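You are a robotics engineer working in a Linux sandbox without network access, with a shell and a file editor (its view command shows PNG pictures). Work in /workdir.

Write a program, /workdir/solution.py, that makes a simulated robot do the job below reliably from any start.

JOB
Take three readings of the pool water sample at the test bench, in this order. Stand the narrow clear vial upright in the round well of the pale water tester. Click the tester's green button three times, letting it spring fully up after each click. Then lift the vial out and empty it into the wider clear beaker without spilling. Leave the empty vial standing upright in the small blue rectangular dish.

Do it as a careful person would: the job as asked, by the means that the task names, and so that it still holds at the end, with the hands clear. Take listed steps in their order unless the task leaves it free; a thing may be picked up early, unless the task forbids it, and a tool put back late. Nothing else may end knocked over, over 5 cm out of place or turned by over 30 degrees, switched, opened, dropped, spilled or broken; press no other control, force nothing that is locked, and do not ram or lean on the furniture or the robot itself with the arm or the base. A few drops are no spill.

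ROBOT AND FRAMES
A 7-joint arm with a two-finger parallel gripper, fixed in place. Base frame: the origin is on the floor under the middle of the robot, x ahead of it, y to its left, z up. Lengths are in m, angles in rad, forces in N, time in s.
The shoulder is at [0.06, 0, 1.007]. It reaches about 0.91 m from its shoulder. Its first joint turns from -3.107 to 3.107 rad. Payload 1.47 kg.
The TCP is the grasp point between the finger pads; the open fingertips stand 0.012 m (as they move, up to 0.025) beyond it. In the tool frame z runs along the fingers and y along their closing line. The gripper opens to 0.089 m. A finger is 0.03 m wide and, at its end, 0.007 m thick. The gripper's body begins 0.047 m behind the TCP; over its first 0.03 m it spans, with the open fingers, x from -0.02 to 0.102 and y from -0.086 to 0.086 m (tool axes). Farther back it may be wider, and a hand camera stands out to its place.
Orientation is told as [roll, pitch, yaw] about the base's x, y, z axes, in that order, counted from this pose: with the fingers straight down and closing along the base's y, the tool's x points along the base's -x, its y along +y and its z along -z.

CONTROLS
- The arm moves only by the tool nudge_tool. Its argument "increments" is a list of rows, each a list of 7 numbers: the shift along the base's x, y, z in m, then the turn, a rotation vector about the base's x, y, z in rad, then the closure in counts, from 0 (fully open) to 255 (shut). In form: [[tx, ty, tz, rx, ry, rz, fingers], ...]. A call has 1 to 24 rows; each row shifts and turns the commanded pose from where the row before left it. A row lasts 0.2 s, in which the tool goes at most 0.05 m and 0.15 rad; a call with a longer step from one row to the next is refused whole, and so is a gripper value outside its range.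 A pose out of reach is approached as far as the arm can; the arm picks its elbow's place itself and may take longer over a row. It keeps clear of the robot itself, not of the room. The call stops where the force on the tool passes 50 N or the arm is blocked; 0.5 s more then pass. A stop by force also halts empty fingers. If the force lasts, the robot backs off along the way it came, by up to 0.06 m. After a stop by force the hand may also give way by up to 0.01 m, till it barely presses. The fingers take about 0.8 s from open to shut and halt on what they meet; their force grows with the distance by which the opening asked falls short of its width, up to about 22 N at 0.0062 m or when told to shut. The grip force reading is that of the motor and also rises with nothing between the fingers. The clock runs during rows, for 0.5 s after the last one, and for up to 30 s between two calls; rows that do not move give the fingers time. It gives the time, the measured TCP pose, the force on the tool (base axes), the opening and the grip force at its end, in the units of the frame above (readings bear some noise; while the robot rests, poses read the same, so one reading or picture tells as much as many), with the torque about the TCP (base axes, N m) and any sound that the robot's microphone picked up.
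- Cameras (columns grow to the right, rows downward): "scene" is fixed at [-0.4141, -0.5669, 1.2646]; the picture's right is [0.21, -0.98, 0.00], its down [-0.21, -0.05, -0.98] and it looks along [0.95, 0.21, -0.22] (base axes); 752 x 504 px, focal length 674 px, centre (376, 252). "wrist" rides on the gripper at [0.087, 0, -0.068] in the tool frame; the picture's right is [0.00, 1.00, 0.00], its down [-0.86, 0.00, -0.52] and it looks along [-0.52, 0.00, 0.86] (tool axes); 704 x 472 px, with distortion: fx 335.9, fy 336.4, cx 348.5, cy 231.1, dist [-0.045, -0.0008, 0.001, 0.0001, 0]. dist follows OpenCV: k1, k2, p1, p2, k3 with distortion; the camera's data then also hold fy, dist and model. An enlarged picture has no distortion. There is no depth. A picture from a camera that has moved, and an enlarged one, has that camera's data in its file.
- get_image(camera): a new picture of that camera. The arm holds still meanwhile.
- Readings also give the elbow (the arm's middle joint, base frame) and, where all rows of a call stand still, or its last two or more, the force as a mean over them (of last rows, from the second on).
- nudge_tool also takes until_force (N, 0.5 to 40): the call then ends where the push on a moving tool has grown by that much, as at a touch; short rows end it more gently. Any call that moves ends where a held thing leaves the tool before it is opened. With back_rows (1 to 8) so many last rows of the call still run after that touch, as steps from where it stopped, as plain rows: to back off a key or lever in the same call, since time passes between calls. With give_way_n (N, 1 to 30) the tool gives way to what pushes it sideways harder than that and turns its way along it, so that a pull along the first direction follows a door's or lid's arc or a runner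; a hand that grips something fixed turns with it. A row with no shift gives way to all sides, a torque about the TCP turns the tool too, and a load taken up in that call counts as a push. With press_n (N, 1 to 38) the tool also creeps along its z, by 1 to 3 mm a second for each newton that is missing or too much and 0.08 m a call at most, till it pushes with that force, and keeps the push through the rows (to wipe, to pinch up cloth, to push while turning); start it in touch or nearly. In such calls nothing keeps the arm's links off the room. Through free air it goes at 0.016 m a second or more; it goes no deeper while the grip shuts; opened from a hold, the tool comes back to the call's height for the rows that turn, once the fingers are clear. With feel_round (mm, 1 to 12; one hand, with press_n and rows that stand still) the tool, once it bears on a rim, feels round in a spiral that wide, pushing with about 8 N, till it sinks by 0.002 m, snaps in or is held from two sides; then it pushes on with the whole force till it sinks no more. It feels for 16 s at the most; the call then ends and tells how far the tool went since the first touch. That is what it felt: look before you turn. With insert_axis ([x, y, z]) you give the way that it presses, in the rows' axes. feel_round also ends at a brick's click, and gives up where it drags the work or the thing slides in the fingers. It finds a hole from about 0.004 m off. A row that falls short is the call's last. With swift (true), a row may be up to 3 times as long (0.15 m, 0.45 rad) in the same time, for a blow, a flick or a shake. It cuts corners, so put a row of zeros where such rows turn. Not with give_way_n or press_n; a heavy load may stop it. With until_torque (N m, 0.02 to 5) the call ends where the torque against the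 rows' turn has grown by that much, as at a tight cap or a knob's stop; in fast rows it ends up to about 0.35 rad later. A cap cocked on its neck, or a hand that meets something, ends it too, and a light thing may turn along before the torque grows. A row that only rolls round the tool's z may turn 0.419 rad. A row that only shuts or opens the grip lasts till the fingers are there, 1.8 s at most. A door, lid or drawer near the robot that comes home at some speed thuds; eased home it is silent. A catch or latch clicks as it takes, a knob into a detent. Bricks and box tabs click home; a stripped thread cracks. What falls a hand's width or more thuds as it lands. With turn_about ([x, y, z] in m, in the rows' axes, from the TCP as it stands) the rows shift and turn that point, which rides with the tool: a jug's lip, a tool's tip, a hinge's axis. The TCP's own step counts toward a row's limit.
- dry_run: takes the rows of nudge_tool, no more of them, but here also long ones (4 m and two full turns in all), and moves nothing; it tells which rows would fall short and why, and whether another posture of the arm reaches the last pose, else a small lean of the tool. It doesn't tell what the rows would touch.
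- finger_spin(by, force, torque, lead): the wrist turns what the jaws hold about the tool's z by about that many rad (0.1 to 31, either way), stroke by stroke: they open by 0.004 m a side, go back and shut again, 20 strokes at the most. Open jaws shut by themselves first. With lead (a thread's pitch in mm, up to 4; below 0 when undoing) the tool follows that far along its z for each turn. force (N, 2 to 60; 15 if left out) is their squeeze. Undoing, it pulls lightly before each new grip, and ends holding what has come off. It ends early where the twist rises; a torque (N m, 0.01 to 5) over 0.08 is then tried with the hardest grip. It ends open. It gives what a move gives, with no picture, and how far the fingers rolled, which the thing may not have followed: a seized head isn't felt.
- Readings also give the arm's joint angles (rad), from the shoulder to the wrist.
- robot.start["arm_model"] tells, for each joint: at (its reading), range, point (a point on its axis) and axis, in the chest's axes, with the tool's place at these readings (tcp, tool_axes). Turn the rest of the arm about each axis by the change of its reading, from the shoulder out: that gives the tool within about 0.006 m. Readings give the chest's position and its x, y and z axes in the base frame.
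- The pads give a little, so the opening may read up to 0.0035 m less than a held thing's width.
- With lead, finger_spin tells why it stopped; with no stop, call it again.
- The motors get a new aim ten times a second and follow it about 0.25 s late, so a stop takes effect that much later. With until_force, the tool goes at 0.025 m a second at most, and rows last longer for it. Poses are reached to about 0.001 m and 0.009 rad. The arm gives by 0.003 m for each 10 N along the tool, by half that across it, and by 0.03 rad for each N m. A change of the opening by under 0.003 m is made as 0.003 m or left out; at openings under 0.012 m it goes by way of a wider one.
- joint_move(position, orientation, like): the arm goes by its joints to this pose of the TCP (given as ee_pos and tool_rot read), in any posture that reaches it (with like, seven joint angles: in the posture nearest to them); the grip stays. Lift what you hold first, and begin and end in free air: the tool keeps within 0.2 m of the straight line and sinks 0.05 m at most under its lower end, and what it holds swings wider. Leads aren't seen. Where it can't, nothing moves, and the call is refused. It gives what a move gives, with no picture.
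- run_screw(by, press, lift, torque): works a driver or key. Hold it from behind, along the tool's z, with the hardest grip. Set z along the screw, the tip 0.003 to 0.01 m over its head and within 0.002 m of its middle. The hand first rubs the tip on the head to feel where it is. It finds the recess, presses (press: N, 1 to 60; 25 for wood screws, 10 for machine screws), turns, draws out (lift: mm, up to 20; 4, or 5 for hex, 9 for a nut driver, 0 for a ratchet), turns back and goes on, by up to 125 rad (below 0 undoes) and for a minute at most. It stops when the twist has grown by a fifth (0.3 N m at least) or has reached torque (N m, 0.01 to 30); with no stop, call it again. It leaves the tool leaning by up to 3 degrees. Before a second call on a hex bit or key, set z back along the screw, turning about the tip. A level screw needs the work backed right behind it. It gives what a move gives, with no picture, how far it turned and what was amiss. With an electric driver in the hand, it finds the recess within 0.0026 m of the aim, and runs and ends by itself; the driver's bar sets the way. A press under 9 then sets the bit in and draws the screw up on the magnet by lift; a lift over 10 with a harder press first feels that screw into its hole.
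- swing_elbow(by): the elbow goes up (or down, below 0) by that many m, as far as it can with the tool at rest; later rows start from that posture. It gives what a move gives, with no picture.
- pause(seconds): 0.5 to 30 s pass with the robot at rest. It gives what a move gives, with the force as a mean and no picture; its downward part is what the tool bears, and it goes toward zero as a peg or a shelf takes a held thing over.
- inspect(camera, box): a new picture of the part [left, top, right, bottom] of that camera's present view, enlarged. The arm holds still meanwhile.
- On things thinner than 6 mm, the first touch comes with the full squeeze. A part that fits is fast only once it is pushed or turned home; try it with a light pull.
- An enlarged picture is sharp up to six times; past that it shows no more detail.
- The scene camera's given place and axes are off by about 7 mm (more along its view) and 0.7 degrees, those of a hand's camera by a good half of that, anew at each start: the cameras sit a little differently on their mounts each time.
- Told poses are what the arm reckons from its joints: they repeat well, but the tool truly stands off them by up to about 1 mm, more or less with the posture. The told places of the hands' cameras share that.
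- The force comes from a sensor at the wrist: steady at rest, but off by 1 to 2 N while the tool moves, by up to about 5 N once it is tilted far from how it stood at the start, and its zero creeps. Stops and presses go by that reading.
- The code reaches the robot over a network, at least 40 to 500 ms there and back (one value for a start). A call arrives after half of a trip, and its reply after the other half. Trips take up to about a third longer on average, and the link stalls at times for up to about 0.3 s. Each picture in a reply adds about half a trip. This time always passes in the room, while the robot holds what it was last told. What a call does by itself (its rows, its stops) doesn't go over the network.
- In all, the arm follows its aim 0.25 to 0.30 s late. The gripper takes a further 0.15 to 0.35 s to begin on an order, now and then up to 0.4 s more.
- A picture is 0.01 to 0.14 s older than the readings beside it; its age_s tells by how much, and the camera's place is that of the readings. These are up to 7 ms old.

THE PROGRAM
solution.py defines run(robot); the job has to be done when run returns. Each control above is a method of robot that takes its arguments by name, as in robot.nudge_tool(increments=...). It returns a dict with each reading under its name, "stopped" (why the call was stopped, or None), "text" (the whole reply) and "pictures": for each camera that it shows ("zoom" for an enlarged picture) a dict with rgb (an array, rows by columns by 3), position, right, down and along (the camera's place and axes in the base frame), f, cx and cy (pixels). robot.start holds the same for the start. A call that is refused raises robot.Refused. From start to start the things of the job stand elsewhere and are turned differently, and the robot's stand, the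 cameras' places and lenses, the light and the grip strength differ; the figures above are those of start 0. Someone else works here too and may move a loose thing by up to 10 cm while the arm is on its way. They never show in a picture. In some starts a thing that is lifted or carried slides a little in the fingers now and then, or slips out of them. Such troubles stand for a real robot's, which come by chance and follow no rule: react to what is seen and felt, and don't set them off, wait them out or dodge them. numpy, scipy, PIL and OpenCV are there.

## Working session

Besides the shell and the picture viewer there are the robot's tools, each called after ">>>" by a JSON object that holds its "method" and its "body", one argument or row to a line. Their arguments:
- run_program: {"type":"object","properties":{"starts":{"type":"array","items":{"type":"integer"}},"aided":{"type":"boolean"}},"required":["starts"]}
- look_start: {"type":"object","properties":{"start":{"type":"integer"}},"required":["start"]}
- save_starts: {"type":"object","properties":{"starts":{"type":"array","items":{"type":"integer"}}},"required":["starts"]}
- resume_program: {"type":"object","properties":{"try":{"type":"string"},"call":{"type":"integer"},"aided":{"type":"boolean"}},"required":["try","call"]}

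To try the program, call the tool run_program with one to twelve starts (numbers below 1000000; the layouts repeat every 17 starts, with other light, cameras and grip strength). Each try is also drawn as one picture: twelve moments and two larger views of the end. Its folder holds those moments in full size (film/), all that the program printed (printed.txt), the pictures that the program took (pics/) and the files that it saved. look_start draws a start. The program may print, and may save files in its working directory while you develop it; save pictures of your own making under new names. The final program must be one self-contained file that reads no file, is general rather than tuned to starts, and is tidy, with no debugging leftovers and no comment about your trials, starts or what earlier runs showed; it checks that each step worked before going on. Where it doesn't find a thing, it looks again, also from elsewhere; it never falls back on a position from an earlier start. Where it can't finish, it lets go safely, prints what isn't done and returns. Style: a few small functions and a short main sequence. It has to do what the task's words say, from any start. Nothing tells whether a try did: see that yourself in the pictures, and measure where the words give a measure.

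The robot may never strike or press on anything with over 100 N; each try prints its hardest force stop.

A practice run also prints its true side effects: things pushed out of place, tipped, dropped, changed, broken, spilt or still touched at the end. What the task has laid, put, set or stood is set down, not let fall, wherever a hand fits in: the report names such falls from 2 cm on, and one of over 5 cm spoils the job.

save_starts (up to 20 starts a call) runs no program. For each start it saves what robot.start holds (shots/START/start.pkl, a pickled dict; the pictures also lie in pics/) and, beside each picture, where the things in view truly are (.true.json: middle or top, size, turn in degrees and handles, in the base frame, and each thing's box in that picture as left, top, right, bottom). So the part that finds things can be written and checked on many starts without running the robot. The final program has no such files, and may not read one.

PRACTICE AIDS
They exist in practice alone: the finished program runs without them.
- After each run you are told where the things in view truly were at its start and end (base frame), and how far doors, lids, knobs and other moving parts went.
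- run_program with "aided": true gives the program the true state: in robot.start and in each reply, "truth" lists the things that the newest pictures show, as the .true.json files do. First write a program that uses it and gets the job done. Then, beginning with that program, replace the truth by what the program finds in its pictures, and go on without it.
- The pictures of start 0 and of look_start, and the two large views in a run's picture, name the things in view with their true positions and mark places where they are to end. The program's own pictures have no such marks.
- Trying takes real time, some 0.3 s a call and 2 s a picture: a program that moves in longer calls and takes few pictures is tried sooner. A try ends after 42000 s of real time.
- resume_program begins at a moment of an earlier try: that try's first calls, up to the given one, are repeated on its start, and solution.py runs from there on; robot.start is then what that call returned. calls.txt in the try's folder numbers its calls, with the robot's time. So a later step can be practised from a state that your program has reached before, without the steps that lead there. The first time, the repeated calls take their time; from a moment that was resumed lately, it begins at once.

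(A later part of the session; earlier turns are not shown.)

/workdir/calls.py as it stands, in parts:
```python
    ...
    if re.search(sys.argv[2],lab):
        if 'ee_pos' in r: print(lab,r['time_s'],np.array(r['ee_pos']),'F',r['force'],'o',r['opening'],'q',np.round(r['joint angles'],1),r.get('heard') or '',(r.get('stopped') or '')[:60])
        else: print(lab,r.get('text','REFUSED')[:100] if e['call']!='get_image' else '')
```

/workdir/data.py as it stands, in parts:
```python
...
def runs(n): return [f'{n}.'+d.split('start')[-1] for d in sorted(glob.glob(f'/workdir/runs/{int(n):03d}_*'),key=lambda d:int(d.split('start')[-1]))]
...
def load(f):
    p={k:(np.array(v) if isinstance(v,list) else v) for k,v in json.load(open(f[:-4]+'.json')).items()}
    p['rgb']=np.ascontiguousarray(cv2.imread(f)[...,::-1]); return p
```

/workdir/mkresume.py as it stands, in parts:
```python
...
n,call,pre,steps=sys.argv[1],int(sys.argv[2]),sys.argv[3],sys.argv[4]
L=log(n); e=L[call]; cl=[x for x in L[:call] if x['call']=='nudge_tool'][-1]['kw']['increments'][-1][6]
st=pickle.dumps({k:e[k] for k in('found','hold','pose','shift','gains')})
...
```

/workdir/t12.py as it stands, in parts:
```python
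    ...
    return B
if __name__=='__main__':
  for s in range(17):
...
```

```bash
cd /workdir && cat > ik.py <<'E'
import numpy as np,pickle,cv2
M=pickle.load(open('/workdir/shots/6/start.pkl','rb'))['arm_model']
AX=np.array(M['axis']);AX/=np.linalg.norm(AX,axis=1,keepdims=True);PT=np.array(M['point'])+[0,0,1.007];AT=np.array(M['at']);RG=np.array(M['range']);TCP=np.array(M['tcp'])+[0,0,1.007];R0=np.array(M['tool_axes']).T
def fk(q):
    R=np.eye(3);t=np.zeros(3);A=np.empty((7,3));P=np.empty((7,3))
    for i in range(7):
        A[i]=R@AX[i];P[i]=R@PT[i]+t;R=R@cv2.Rodrigues(AX[i]*(q[i]-AT[i]))[0];t=P[i]-R@PT[i]
    p=R@TCP+t
    return p,R@R0,np.vstack([np.cross(A,p-P).T,A.T]),P
def step(q,p,R,lam=.01,w=.3,it=6,W=None,bias=None):
    for _ in range(it):
        c,C,J,P=fk(q); e=np.r_[p-c,w*cv2.Rodrigues(R@C.T)[0][:,0]]; J[3:]*=w
        if e@e<1e-8: break
        JW=J if W is None else J*W
        dq=JW.T@np.linalg.solve(J@JW.T+lam**2*np.eye(6),e); q=np.clip(q+dq*min(1,.3/abs(dq).max()),RG[:,0],RG[:,1])
    if bias is not None:
        n=np.linalg.svd(J)[2][-1]; q=q+n*(n@bias(q))
    return q,J,np.linalg.norm(e)
if __name__=='__main__':
    from data import *
    np.set_printoptions(precision=2,suppress=True,linewidth=200)
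    D=[]
    for k in(6,8,10,12):
      for n in runs(k):
        last=None
        for e in log(n):
            r=e.get('r',{})
            if 'ee_pos' not in r: continue
            if e['call']=='nudge_tool' and last is not None and not r['stopped'] and np.abs(np.subtract(r['joint angles'],last)).max()>.25: D.append((n,e['n'],np.array(last),np.array(e['kw']['increments']),np.array(r['joint angles'])))
            last=r['joint angles']
    pickle.dump(D,open('v/moves.pkl','wb')); print(len(D))
    def sim(q,rows,**k):
        p,R,_,_=fk(q)
        for r in rows:
            for _ in range(2):
                p=p+r[:3]/2;R=cv2.Rodrigues(r[3:6]/2)[0]@R;q=step(q,p,R,**k)[0]
        return q
    for name,k in [('plain',{}),('lam.03',dict(lam=.03)),('W',dict(W=np.array([.5,.5,.5,.5,1,1,1]))),('mid.003',dict(bias=lambda q:.003*(RG.mean(1)-q))),('mid.01',dict(bias=lambda q:.01*(RG.mean(1)-q))),('mid.03',dict(bias=lambda q:.03*(RG.mean(1)-q)))]:
        E=np.array([np.abs(sim(q,rows,**k)-q1).max() for _,_,q,rows,q1 in D[::2]]); print(name,np.percentile(E,(25,50,75,90,97,100)))
E
time python ik.py
```

```text
713
plain [0.01 0.02 0.03 0.05 0.14 1.95]
lam.03 [0.01 0.02 0.03 0.05 0.13 0.66]
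W [0.01 0.03 0.07 0.18 0.31 2.18]
mid.003 [0.01 0.02 0.06 0.1  0.18 1.99]
mid.01 [0.04 0.07 0.14 0.25 0.38 2.08]
mid.03 [0.09 0.18 0.31 0.52 0.78 2.18]
real	0m18.977s
user	0m18.981s
sys	0m0.060s
```

```bash
cd /workdir && ls && wc -l src/*.py && cat src/a_head.py src/b_plan.py
```

```text
__pycache__
build.sh
calls.py
data.py
dump.py
ed.py
geo.py
holds.py
ik.py
lay.py
mkresume.py
mont.py
pics
runs
shots
show.py
solution.py
src
start0
t1.py
t10.py
t11.py
t12.py
t2.py
t3.py
t4.py
t5.py
t6.py
t7.py
t8.py
t9.py
u.py
v
   63 src/a_head.py
  201 src/b_plan.py
  121 src/c_arm.py
  192 src/d_see.py
  109 src/e_bench.py
  228 src/f_job.py
   77 src/x_aided.py
   30 src/y_stress.py
   25 src/z_rec.py
 1046 total
"""Test a pool water sample: vial into the tester, three clicks, pour it back, vial into the dish."""
from collections import namedtuple
from contextlib import suppress
from copy import copy
from itertools import product

import cv2
import numpy as np
from scipy.spatial.transform import Rotation

UP = np.array([0.0, 0.0, 1.0])
SHOULDER = np.array([0.06, 0.0, 1.007])
TOOL_DOWN = np.diag([-1.0, 1.0, -1.0])

# Heights and sizes of the things (m).
BENCH_Z = 0.88
WELL_FLOOR_Z, WELL_RIM_Z = 0.896, 0.928
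BUTTON_Z, BUTTON_R, BUTTON_TRAVEL, BUTTON_TO_WELL = 0.929, 0.011, 0.004, 0.11
VIAL_H, VIAL_R = 0.085, 0.02
BEAKER_RIM_Z = 0.97
DISH_FLOOR_Z, DISH_RIM_Z = 0.884, 0.89
BATTERY_TOP_Z = 0.955

# Places and directions in the tool frame.
GRIP_POINT = np.array([0.0, 0.0, 0.01])
PRESSING_EDGE = np.array([-0.013, 0.0, 0.025])
CAMERA, SIGHT = np.array([0.087, 0.0, -0.068]), np.array([-0.33, 0.0, 0.944])

GRIP_DEPTH = 0.027         # of the grip point under the vial's rim
HOVER = 0.06               # height of the straight approach from above
OPEN, AJAR = 0.089, 0.068  # gripper openings

# The open fingertips: their distance, and the point between them in the hand camera's axes.
FINGERTIP_SPAN, FINGERTIP_MIDDLE = 0.097, np.array([0.0006, 0.0239, 0.1032])

# The room's fittings and the bolted tester, as boxes (low corner, high corner) in the bench
# frame: origin under the well, x toward the wall, y to the left along the bench.
FITTINGS = [
    ((-0.35, -0.86, 0.0), (0.29, 0.80, BENCH_Z)),        # bench
    ((0.29, -1.0, 0.0), (0.5, 1.0, 2.5)),                # wall
    ((0.10, 0.07, 1.21), (0.3, 0.73, 1.8)),              # drawer cabinet
    ((0.07, -0.86, 1.315), (0.3, -0.01, 1.6)),           # shelf
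    ((0.20, -0.125, 1.19), (0.3, -0.105, 1.32)),         # shelf bracket
    ((-0.16, 0.46, BENCH_Z), (0.06, 0.62, 0.905)),       # can press: base
    ((-0.03, 0.475, BENCH_Z), (0.05, 0.61, 1.045)),      # can press: plate
    ((-0.03, 0.52, BENCH_Z), (0.04, 0.56, 1.27)),        # can press: lever
    ((0.11, 0.49, BENCH_Z), (0.26, 0.79, 0.96)),         # tray of cans
    ((-0.05, -0.80, BENCH_Z), (0.10, -0.51, 0.95)),      # charger
]
TESTER = [
    ((-0.132, -0.067, BENCH_Z), (-0.036, 0.067, 0.92)),      # body
    ((-0.036, -0.067, BENCH_Z), (0.033, 0.067, 0.894)),      # foot of the well
    ((-0.121, -0.011, BENCH_Z), (-0.099, 0.011, BUTTON_Z)),  # button
]

# The other things as upright solids round their rims: half sides, radius, height over the rim.
BODIES = {
    "well": [((0, 0), 0.027, 0)],
    "vial": [((0, 0), VIAL_R, 0)],
    "beaker": [((0, 0), 0.042, 0)],
    "battery": [((0.075, 0.055), 0, 0.002), ((0.055, 0.01), 0, 0.055)],
}
MOUTH_Z = {"well": WELL_FLOOR_Z + VIAL_H, "dish": DISH_FLOOR_Z + VIAL_H}


# ---------------------------------------------------------------- poses and clearance
# A pose is (x, y, z, swing, tilt, roll): the TCP, then in degrees the fingers' heading off the
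# line from the shoulder, their tilt from straight down (camera on top) and their roll.

def unit(v):
    return v / np.linalg.norm(v, axis=-1, keepdims=True)


def at_height(points, z):
    return points * np.array([1, 1, 0]) + z * UP


def polar(point):
    d = np.asarray(point)[..., :2] - SHOULDER[:2]
    return np.arctan2(d[..., 1], d[..., 0]), np.linalg.norm(d, axis=-1)


def from_polar(azimuth, radius):
    return SHOULDER[:2] + np.stack([radius * np.cos(azimuth), radius * np.sin(azimuth)], -1)


def axes_of(poses):
    poses = np.asarray(poses)
    swing, tilt, roll = np.radians(poses[..., 3:]).T
    angles = np.stack([polar(poses)[0] + swing + np.pi, tilt + np.pi, roll], -1)
    return Rotation.from_euler("ZYZ", angles).as_matrix()


def pose_for(point, offset, swing, tilt, roll=0.0):
    """The pose that brings the tool-frame offset to the point."""
    pose = np.array([*point, swing, tilt, roll], float)
    pose[:3] -= axes_of(pose) @ offset
    pose[3] += np.degrees(polar(point)[0] - polar(pose)[0])
    return pose


def raised(pose, by):
    return pose + np.array([0, 0, by, 0, 0, 0])


def between(start, end, shares):
    """Poses on the way from start to end, swinging round the shoulder."""
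    a, b = (np.array([*polar(p), *p[2:]]) for p in (start, end))
    way = a + np.outer(shares, b - a)
    return np.column_stack([from_polar(way[:, 0], way[:, 1]), way[:, 2:]])


def through(*poses, steps=12):
    shares = np.linspace(0, 1, steps)
    return np.vstack([between(a, b, shares) for a, b in zip(poses, poses[1:])])


def hand_spheres(opening):
    """Rows of (x, y, z, radius) in the tool frame that cover the gripper and its camera."""
    half, tip = opening / 2, 0.025 - 0.013 * (opening / OPEN) ** 2.7
    side = [(x, half + 0.005, tip - z, 0.008) for x in (-0.008, 0.008) for z in (0.007, 0.02, 0.035)]
    side += [(0, half + 0.009, tip - 0.046, 0.015), (0, half + 0.028, tip - 0.062, 0.012),
             (0, 0.047 + half * 0.65, tip - 0.078, 0.012), (0, 0.026, -0.068, 0.03),
             (0, 0.018, -0.1, 0.036), (0, 0.01, -0.135, 0.04)]
    middle = [(0, 0, -0.068, 0.03), (-0.04, 0, -0.1, 0.029), (0.094, 0, -0.084, 0.022),
              (0.06, 0, -0.11, 0.015), (0, 0, -0.17, 0.05), (0, 0, -0.21, 0.045), (0, 0, -0.255, 0.048)]
    return np.array(side + [(x, -y, z, r) for x, y, z, r in side] + middle)


# How the vial sits in the fingers: the middle of its mouth and its axis, in the tool frame.
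Hold = namedtuple("Hold", "mouth axis")


def planned_hold(tilt):
    axis = np.array([np.sin(np.radians(tilt)), 0, -np.cos(np.radians(tilt))])
    return Hold(GRIP_POINT + GRIP_DEPTH * axis, axis)


def upright_tilt(hold):
    return np.degrees(np.arctan2(hold.axis[0], -hold.axis[2]))


def loaded_spheres(hold):
    vial = [(*(hold.mouth - hold.axis * depth), VIAL_R + 0.002) for depth in (0.012, 0.04, 0.07)]
    return np.vstack([hand_spheres(2 * VIAL_R), vial])


def arm_spheres(poses, axes):
    """Points along the forearm, and how far the wrist is inside its limits of reach."""
    along = axes[:, :, 2]
    hub = poses[:, :3] - 0.247 * along
    inward = SHOULDER - hub
    wrist = hub + 0.076 * unit(inward - along * np.sum(inward * along, 1, keepdims=True))
    span = np.linalg.norm(wrist - SHOULDER, axis=1, keepdims=True)
    out = (wrist - SHOULDER) / span
    run = (0.298 ** 2 - 0.351 ** 2 + span ** 2) / (2 * span)
    rise = np.sqrt(np.maximum(0.298 ** 2 - run ** 2, 0))
    elbow = SHOULDER + run * out + rise * unit(UP - out * out[:, 2:])
    forearm = np.stack([wrist + (elbow - wrist) * s for s in (0, 0.2, 0.45, 0.7, 1)], 1)
    return forearm, np.minimum(0.648 - span, span - 0.22)


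def solid(centre, half, z_low, z_high, radius=0.0, yaw=0.0):
    """An upright box with half sides `half`, grown sideways by the radius."""
    return (*centre[:2], (z_low + z_high) / 2, *half[:2], (z_high - z_low) / 2, radius, yaw)


def gaps(points, solids):
    """The distance from each point to each solid."""
    solids = np.array(solids)
    x, y, z = np.moveaxis(points[..., None, :] - solids[:, :3], -1, 0)
    cos, sin = np.cos(solids[:, 7]), np.sin(solids[:, 7])
    side = np.hypot(np.maximum(abs(x * cos + y * sin) - solids[:, 3], 0),
                    np.maximum(abs(y * cos - x * sin) - solids[:, 4], 0)) - solids[:, 6]
    return np.hypot(np.maximum(side, 0), np.maximum(abs(z) - solids[:, 5], 0))


def margins(poses, spheres, solids):
    """For each pose, the least of the room left to any solid and the reach left to the arm."""
    axes = axes_of(poses)
    forearm, reach = arm_spheres(poses, axes)
    points = np.concatenate([poses[:, None, :3] + spheres[:, :3] @ axes.transpose(0, 2, 1), forearm], 1)
    radii = np.concatenate([spheres[:, 3], np.full(forearm.shape[1], 0.055)])
    return np.minimum((gaps(points, solids) - radii[:, None]).min((1, 2)), reach[:, 0])


# ---------------------------------------------------------------- planning
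# A plan is a row of poses; planners give the workable ones as (merit, plan), best first.

SWINGS = (0, 12, -12, 24, -24, 36, -36, 48, -48, 60, -60, 75, -75)


def best_first(rated):
    return sorted(rated, key=lambda item: -item[0])


def ranked(plans, drawbacks, spheres, solids):
    room = [margins(plan, spheres, solids).min() for plan in plans]
    return best_first((min(margin, 0.025) - drawback, plan)
                      for margin, drawback, plan in zip(room, drawbacks, plans) if margin > 0.002)


def plan_visits(point, offset, tilts, spheres, solids):
    """Ways to bring a tool point straight down on a point, from the hover on; the first tilt is preferred."""
    choices = list(product(tilts, SWINGS))
    poses = [pose_for(point, offset, swing, tilt) for tilt, swing in choices]
    drawbacks = [1e-4 * abs(swing) + 2e-4 * abs(tilt - tilts[0]) for tilt, swing in choices]
    return ranked([through(raised(pose, HOVER), pose, steps=3) for pose in poses], drawbacks, spheres, solids)


def plan_views(point, distance, tilts, spheres, solids):
    """Poses from which the hand camera sees the point past the fingers; the first tilt is preferred."""
    choices = list(product(tilts, SWINGS[:1] + SWINGS[3::4] + SWINGS[4::4], (1, 0.85, 1.15)))
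    plans = [pose_for(point, CAMERA + SIGHT * distance * scale, swing, tilt)[None] for tilt, swing, scale in choices]
    drawbacks = [2e-4 * (abs(swing) + abs(tilt - tilts[0])) + 0.02 * abs(scale - 1) for tilt, swing, scale in choices]
    return ranked(plans, drawbacks, spheres + (0, 0, 0, 0.02), solids)


def pour_poses(beaker, hold, swing, way):
    """From upright just above the beaker's side, roll the vial mouth down with its lowest lip over the beaker."""
    mouth, axis = hold
    azimuth, radius = polar(beaker)
    spot = from_polar(azimuth, np.clip(0.86, radius - 0.01, radius))
    tilt = upright_tilt(hold)
    last_tilt = max(114 - tilt, tilt)
    poses = []
    for roll in np.arange(0, 166, 5.0):
        lean = np.interp(roll, (0, 60, 165), (tilt, tilt if radius < 0.82 else last_tilt, last_tilt))
        axes = axes_of([*spot, 0, swing, lean, way * max(roll, 45)])
        lip = mouth - VIAL_R * unit(axes[2] - axis * (axes[2] @ axis))
        tipped = np.degrees(np.arccos(axes[2] @ axis)) * min(roll / 45, 1)
        short = np.interp(tipped, (0, 35, 55, 90), (0.05, 0.027, 0.011, 0.005))
        above = np.interp(tipped, (0, 35, 55, 90), (0.093, 0.08, 0.042, 0.028))
        point = (*(spot - short * unit((axes @ axis)[:2])), BEAKER_RIM_Z + above)
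        poses.append(pose_for(point, lip, swing + np.degrees(azimuth - polar(point)[0]), lean, way * roll))
    return np.array(poses)


def plan_pours(beaker, hold, solids):
    """Ways to pour; a hand turned well off the arm's line keeps the wrist away from its straight pose."""
    choices = list(product(sorted(set(np.abs(SWINGS))), (1, -1)))
    plans = [pour_poses(beaker, hold, way * swing, way) for swing, way in choices]
    return ranked(plans, [1e-4 * abs(swing - 48) for swing, _ in choices], loaded_spheres(hold), solids)


def plan_routes(start, goal, spheres, solids):
    """Lists of waypoints from start to goal that keep clear of the solids, best first."""
    middle = between(start, goal, [0.5])[0]
    routes = [[start, goal]]
    for z in (1.04, 1.07, 1.11):
        leave, arrive = (raised(pose, max(z - pose[2], 0)) for pose in (start, goal))
        routes += [[start, leave, arrive, goal], [start, leave, goal], [start, arrive, goal]]
        for like, radius in product((start, middle, goal), (0.48, 0.58, 0.68)):
            via = np.array([*from_polar(polar(like)[0], radius), max(z + 0.02, like[2]), *middle[3:]])
            routes += [[start, via, goal], [start, leave, via, arrive, goal]]
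    rated = []
    for route in routes:
        poses = through(*route)
        room = margins(poses, spheres, solids)
        steps = np.linalg.norm(np.diff(poses[:, :3], axis=0), axis=1)
        cramped = (np.maximum(0.04 - room[1:], 0) / 0.012) ** 2 + 15 * np.maximum(1.07 - poses[1:, 2], 0)
        if room.min() > min(0.006, room[0] - 0.001, room[-1] - 0.001):
            rated.append((-steps @ (1 + cramped), route))
    return [route for _, route in best_first(rated)]
```

```bash
cd /workdir && cat src/c_arm.py src/f_job.py
```

```text
# ---------------------------------------------------------------- driving the arm

class Trouble(Exception):
    """A step did not work."""


class NoWay(Trouble):
    """The arm can't get there from its present posture."""


class Slid(Trouble):
    """The vial hangs too low in the fingers to be carried on."""


class Arm:
    """Moves the robot through poses and keeps its latest readings."""

    def __init__(self, robot):
        self.robot, self.reading, self.closure = robot, robot.start, 0
        self.pose = self.hold = None

    @property
    def tcp(self):
        return np.array(self.reading["ee_pos"])

    @property
    def axes(self):
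        return Rotation.from_euler("xyz", self.reading["tool_rot"]).as_matrix() @ TOOL_DOWN

    @property
    def spheres(self):
        return loaded_spheres(self.hold) if self.hold else hand_spheres(max(self.reading["opening"], 0))

    @property
    def gripping(self):
        return self.closure == 255 and abs(self.reading["opening"] - 2 * VIAL_R) < 0.005

    def nudge(self, rows, **options):
        self.reading = self.robot.nudge_tool(increments=np.asarray(rows, float).tolist(), **options)
        return self.reading["stopped"]

    def settle(self):
        """Wait until the hand has come to rest."""
        for _ in range(6):
            before = self.tcp
            self.reading = self.robot.pause(seconds=0.5)
            if np.linalg.norm(self.tcp - before) < 0.001:
                return

    def rows_to(self, poses):
        points = np.vstack([self.tcp, poses[:, :3]])
        turns = Rotation.from_matrix(np.concatenate([[self.axes], axes_of(poses)]))
        return np.column_stack([np.diff(points, axis=0), (turns[1:] * turns[:-1].inv()).as_rotvec(),
                                np.full(len(poses), self.closure)])

    def can_follow(self, route):
        rows = self.rows_to(paced(route, count=24))
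        return "would fall short" not in self.robot.dry_run(increments=rows.tolist())["text"]

    def follow(self, route, pace=1.0, **options):
        """Go along the waypoints; returns why the arm stopped early, if it did."""
        poses = paced(route, pace)
        count = int(np.ceil(len(poses) / 24))
        for part in np.array_split(poses, count):
            stopped = self.nudge(self.rows_to(part), **options)
            off = np.linalg.norm(part[:, :3] - self.tcp, axis=1)
            off += 0.1 * np.linalg.norm(axes_of(part) - self.axes, axis=(1, 2))
            if stopped or off[-1] > 0.012:
                self.pose = np.array([*self.tcp, *part[np.argmin(off), 3:]])
                return stopped or "the pose was not reached"
        self.pose = poses[-1]
        return None

    def move(self, *route, pace=1.0):
        stopped = self.follow([self.pose, *route], pace)
        if stopped:
            raise Trouble(f"the arm stopped: {stopped}")
        if np.linalg.norm(self.tcp - self.pose[:3]) > 0.002:
            self.settle()

    def start_plan(self, options, solids):
        """Travel to the first pose of the best plan that the arm can go through; returns that plan."""
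        for _, plan in options[:10]:
            for route in plan_routes(self.pose, plan[0], self.spheres, solids)[:12:3]:
                if self.can_follow([*route, *plan[1:]]):
                    self.move(*route[1:])
                    return plan
        raise NoWay("there is no clear way for the arm")

    def unwind(self, azimuth):
        """Go by the joints to a high pose that faces this way, with the elbow up and the wrist unwound."""
        for radius, z, tilt in ((0.36, 1.22, 25), (0.42, 1.22, 50), (0.36, 1.28, 10), (0.42, 1.16, 25)):
            pose = np.array([*from_polar(azimuth, radius), z, 0, tilt, 0])
            turn = Rotation.from_matrix(axes_of(pose) @ TOOL_DOWN).as_euler("xyz")
            with suppress(self.robot.Refused):
                self.reading = self.robot.joint_move(position=pose[:3].tolist(), orientation=turn.tolist(),
                                                     like=[float(azimuth), 0, 0, 1.8, 0, 0.8, 0])
                if np.linalg.norm(self.tcp - pose[:3]) < 0.02:
                    self.pose = pose
                    return
        raise Trouble("the arm can't take its working posture")

    def grip(self, opening):
        closure = round(255 * (1 - opening / OPEN))
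        if closure != self.closure:
            self.closure = closure
            self.nudge([[0, 0, 0, 0, 0, 0, closure]] * 4)


def paced(route, pace=1.0, count=None):
    """One pose per row along the waypoints, easing in and out."""
    poses = through(*route)
    steps = np.diff(poses, axis=0)
    turned = abs(steps[:, 3] + np.degrees(np.diff(polar(poses)[0]))) + np.hypot(steps[:, 4], steps[:, 5])
    cost = np.maximum(np.linalg.norm(steps[:, :3], axis=1) / 0.028, turned / 5)
    done = np.concatenate([[0], np.cumsum(cost + 1e-9)])
    share = np.linspace(0, 1, 1 + (count or int(done[-1] / pace) + 3))[1:]
    aims = done[-1] * share ** 2 * (3 - 2 * share)
    return np.column_stack([np.interp(aims, done, column) for column in poses.T])


# ---------------------------------------------------------------- handling the vial

def plans_for(bench, name, hold):
    """Ways to take the vial, to pour it into the beaker, or to stand it at the named place."""
    if name == "beaker":
        return plan_pours(bench.place(name), hold, bench.solids("vial", "beaker"))
    mouth = bench.mouth_at(name)
    solids = bench.solids("vial", "well") if np.isclose(mouth[2], MOUTH_Z["well"]) else bench.solids("vial")
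    return plan_visits(mouth, hold.mouth, [upright_tilt(hold)], hand_spheres(AJAR), solids)


def choose_hold(bench, tilts, stations):
    """The hold that leaves the most room at all stations; the first tilt is preferred."""
    def merit(tilt):
        options = [plans_for(bench, name, planned_hold(tilt)) for name in stations]
        return sum(plans[0][0] if plans else -1 for plans in options) - 2e-4 * abs(tilt - tilts[0])
    return planned_hold(max(tilts, key=merit))


def pick_up(arm, bench, tilts, onward):
    """Take the vial just under its rim and lift it, in a hold that suits the onward stations."""
    hold = choose_hold(bench, tilts, [*onward, "vial"])
    arm.grip(AJAR)
    plan = arm.start_plan(plans_for(bench, "vial", hold), bench.solids())
    plan[:, :3] += bench.recheck("vial", bench.look())
    arm.move(*plan, pace=0.4)
    plan[:, :3] += bench.recheck("vial", bench.look())
    arm.move(plan[-1])
    arm.grip(2 * VIAL_R + 0.008)
    arm.grip(0)
    if not arm.gripping:
        raise Trouble("the fingers did not close on the vial")
    arm.hold, bench.found["stand"] = hold, bench.found.pop("vial")
    arm.move(plan[0], pace=0.4)
    measure_hold(arm, bench.look())
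    require_firm_hold(arm)


def measure_hold(arm, view):
    """See how the vial sits in the fingers now; returns whether water shows in it."""
    if not arm.gripping:
        raise Trouble("the vial has left the fingers")
    arm.hold, water = find_hold(view, arm.tcp, arm.axes, arm.hold)
    return water


def require_firm_hold(arm):
    if (arm.hold.mouth - GRIP_POINT) @ arm.hold.axis < GRIP_DEPTH - 0.008:
        raise Slid("the vial has slid down in the fingers")


def carry_to(arm, bench, name):
    """Bring the vial upright over the named place; returns the view from there."""
    arm.start_plan(plans_for(bench, name, arm.hold), bench.solids())
    view = bench.look()
    measure_hold(arm, view)
    return view


def set_down(arm, bench, name):
    """Lower the vial on the place under it until it is felt to stand, let go, and see it stand there."""
    mouth = bench.mouth_at(name)
    pose = pose_for(mouth, arm.hold.mouth, arm.pose[3], upright_tilt(arm.hold))
    arm.move(raised(pose, min(arm.pose[2] - pose[2], 0.045)), pace=0.4)
    touched = arm.follow([arm.pose, raised(pose, -0.008)], 0.15, until_force=4)
    measure_hold(arm, bench.look())
    if not touched or (arm.tcp + arm.axes @ arm.hold.mouth)[2] > mouth[2] + 0.005:
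        raise Trouble("the vial did not come down on its foot")
    arm.grip(AJAR)
    arm.hold, bench.found["vial"] = None, Match(0, mouth, 0)
    arm.move(raised(pose, HOVER), pace=0.4)
    bench.recheck("vial", bench.look())


def let_go(arm, bench):
    """Stand a held vial at the nearest safe place."""
    if arm.hold:
        bench.found["stand"] = Match(0, bench.nearest_stand(), 0)
        if np.linalg.norm((bench.place("stand") - arm.tcp)[:2]) > 0.02:
            carry_to(arm, bench, "stand")
        set_down(arm, bench, "stand")


# ---------------------------------------------------------------- the steps

def locate_tester(arm, bench):
    """Turn to where the scene camera shows a green spot, else round the room, until the tester is seen."""
    spots = green_spots(View(arm.robot.get_image(camera="scene")["pictures"]["scene"]))
    for azimuth in [polar(spot)[0] for spot in spots[:2]] + [-1.4, -0.7, 0, 0.7, 1.4]:
        arm.unwind(azimuth)
        arm.move(np.array([*from_polar(azimuth, 0.42), 1.22, 0, 50, 0]))
        bench.found = find_tester(bench.look())
        if bench.found:
            return
    raise Trouble("the tester is nowhere to be seen")


def survey(arm, bench):
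    """Look at the tester and round it, calibrate the camera on these views, and find the things in them."""
    aims = [bench.at(x, y) for x, y in ((-0.03, 0), (-0.13, -0.22), (0.14, -0.22), (0.14, 0.22), (-0.13, 0.22))]
    views = [bench.look_at(aim, distance) for aim, distance in zip(aims, (0.3, 0.42, 0.42, 0.42, 0.42))]
    shift, colour = camera_shift(views), np.median(views[0].rgb, (0, 1))
    gains = colour.mean() / colour
    for view in views:
        view.correct(shift, gains)
    tester = find_tester(views[0])
    if not tester:
        raise Trouble("the tester does not show from close by")
    bench.found, bench.shift, bench.gains = tester, shift, gains
    bench.search(views, aims)


def load_tester(arm, bench):
    bench.place("beaker")
    if not arm.hold:
        pick_up(arm, bench, (40, 30, 45, 50, 55, 60), ["well"])
    carry_to(arm, bench, "well")
    set_down(arm, bench, "well")


def click(arm, bench):
    """Press the button with the shut fingertips until it is heard or felt to go home, and lift off."""
    arm.grip(0)
    options = plan_visits(bench.place("button"), PRESSING_EDGE, (15, 25, 35), arm.spheres, bench.solids("tester"))
    plan = arm.start_plan(options, bench.solids())
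    arm.move(raised(plan[-1], 0.006), pace=0.6)
    at_rest = arm.reading["force"][2]
    for extra in (0.006, 0.009, 0.012):
        arm.follow([arm.pose, raised(plan[-1], -BUTTON_TRAVEL - extra)], 0.15)
        push, sunk = arm.reading["force"][2] - at_rest, plan[-1, 2] - arm.tcp[2]
        clicked = "click" in str(arm.reading.get("heard")) or (push > 5 and sunk > BUTTON_TRAVEL)
        if clicked or push > 25:
            break
    arm.follow([arm.pose, plan[0]], 0.6)
    if not clicked:
        raise Trouble("the button did not click")


def empty_vial(arm, bench):
    """Tip the vial a little to see the beaker, then on past level, let it drain and bring it upright."""
    if not arm.hold:
        pick_up(arm, bench, (50, 45, 55, 60), ["dish", "beaker"])
    plan = arm.start_plan(plans_for(bench, "beaker", arm.hold), bench.solids())
    planned, roll = arm.hold, abs(plan[:, 5])
    try:
        arm.move(*plan[roll <= 45], pace=0.5)
        view = bench.look()
        measure_hold(arm, view)
        require_firm_hold(arm)
        plan[:, :3] += bench.recheck("beaker", view)
        if np.linalg.norm(arm.hold.mouth - planned.mouth) > 0.005 or arm.hold.axis @ planned.axis < 0.99:
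            raise Trouble("the vial has shifted in the fingers")
        arm.move(*plan[roll > 45], pace=0.5)
        arm.robot.pause(seconds=2)
    finally:
        arm.move(*plan[roll <= abs(arm.pose[5])][::-1], pace=0.8)
    if measure_hold(arm, bench.look()):
        raise Trouble("there is still water in the vial")


def park_vial(arm, bench):
    if not arm.hold:
        pick_up(arm, bench, (50, 45, 55, 60), ["dish"])
    require_firm_hold(arm)
    view = bench.look_at(bench.place("dish"), 0.27)
    measure_hold(arm, view)
    bench.recheck("dish", view)
    view = carry_to(arm, bench, "dish")
    if is_blue(view.plan(bench.place("dish"), 0.012, 0.001)[1]).mean() < 0.7:
        raise Trouble("the dish does not show under the vial")
    set_down(arm, bench, "dish")
    bench.recheck("dish", bench.look())


def withdraw(arm, bench):
    """Draw the hand back and up, clear of the bench."""
    azimuth = polar(arm.pose)[0]
    poses = [np.array([*from_polar(azimuth, radius), z, share * arm.pose[3], arm.pose[4], 0])
             for share, (radius, z) in product((0, 1), ((0.45, 1.2), (0.52, 1.15), (0.38, 1.15)))]
    arm.start_plan([(0, pose[None]) for pose in poses], bench.solids())


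# ---------------------------------------------------------------- troubles

def recover(arm, bench, trouble):
    """Get the hand free and upright above the things, ready for a new try."""
    if not arm.gripping:
        arm.hold = None
        if arm.closure == 255:
            arm.grip(AJAR)
    if isinstance(trouble, Slid):
        let_go(arm, bench)
    if bench.found:
        clear = raised(arm.pose, max(1.03 - arm.pose[2], 0))
        arm.follow([arm.pose, clear, clear * (1, 1, 1, 1, 1, 0)], 0.5)
    if isinstance(trouble, NoWay):
        let_go(arm, bench)
        withdraw(arm, bench)
        arm.unwind(polar(bench.place("well"))[0])


def attempt(step, arm, bench):
    """Try the step a few times; returns whether it worked."""
    trouble = None
    for _ in range(6):
        try:
            if trouble:
                recover(arm, bench, trouble)
            step(arm, bench)
            return True
        except (Trouble, arm.robot.Refused) as error:
            trouble = error
            print(f"{step.__name__}: {error}")
    return False


def run(robot):
    arm = Arm(robot)
    bench = Bench(arm)
    steps = [locate_tester, survey, load_tester, click, click, click, empty_vial, park_vial]
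    while steps and attempt(steps[0], arm, bench):
        steps.pop(0)
    if bench.found:
        attempt(let_go, arm, bench)
        attempt(withdraw, arm, bench)
    print("Not done: " + ", ".join(step.__name__ for step in steps) if steps else "Done.")
```

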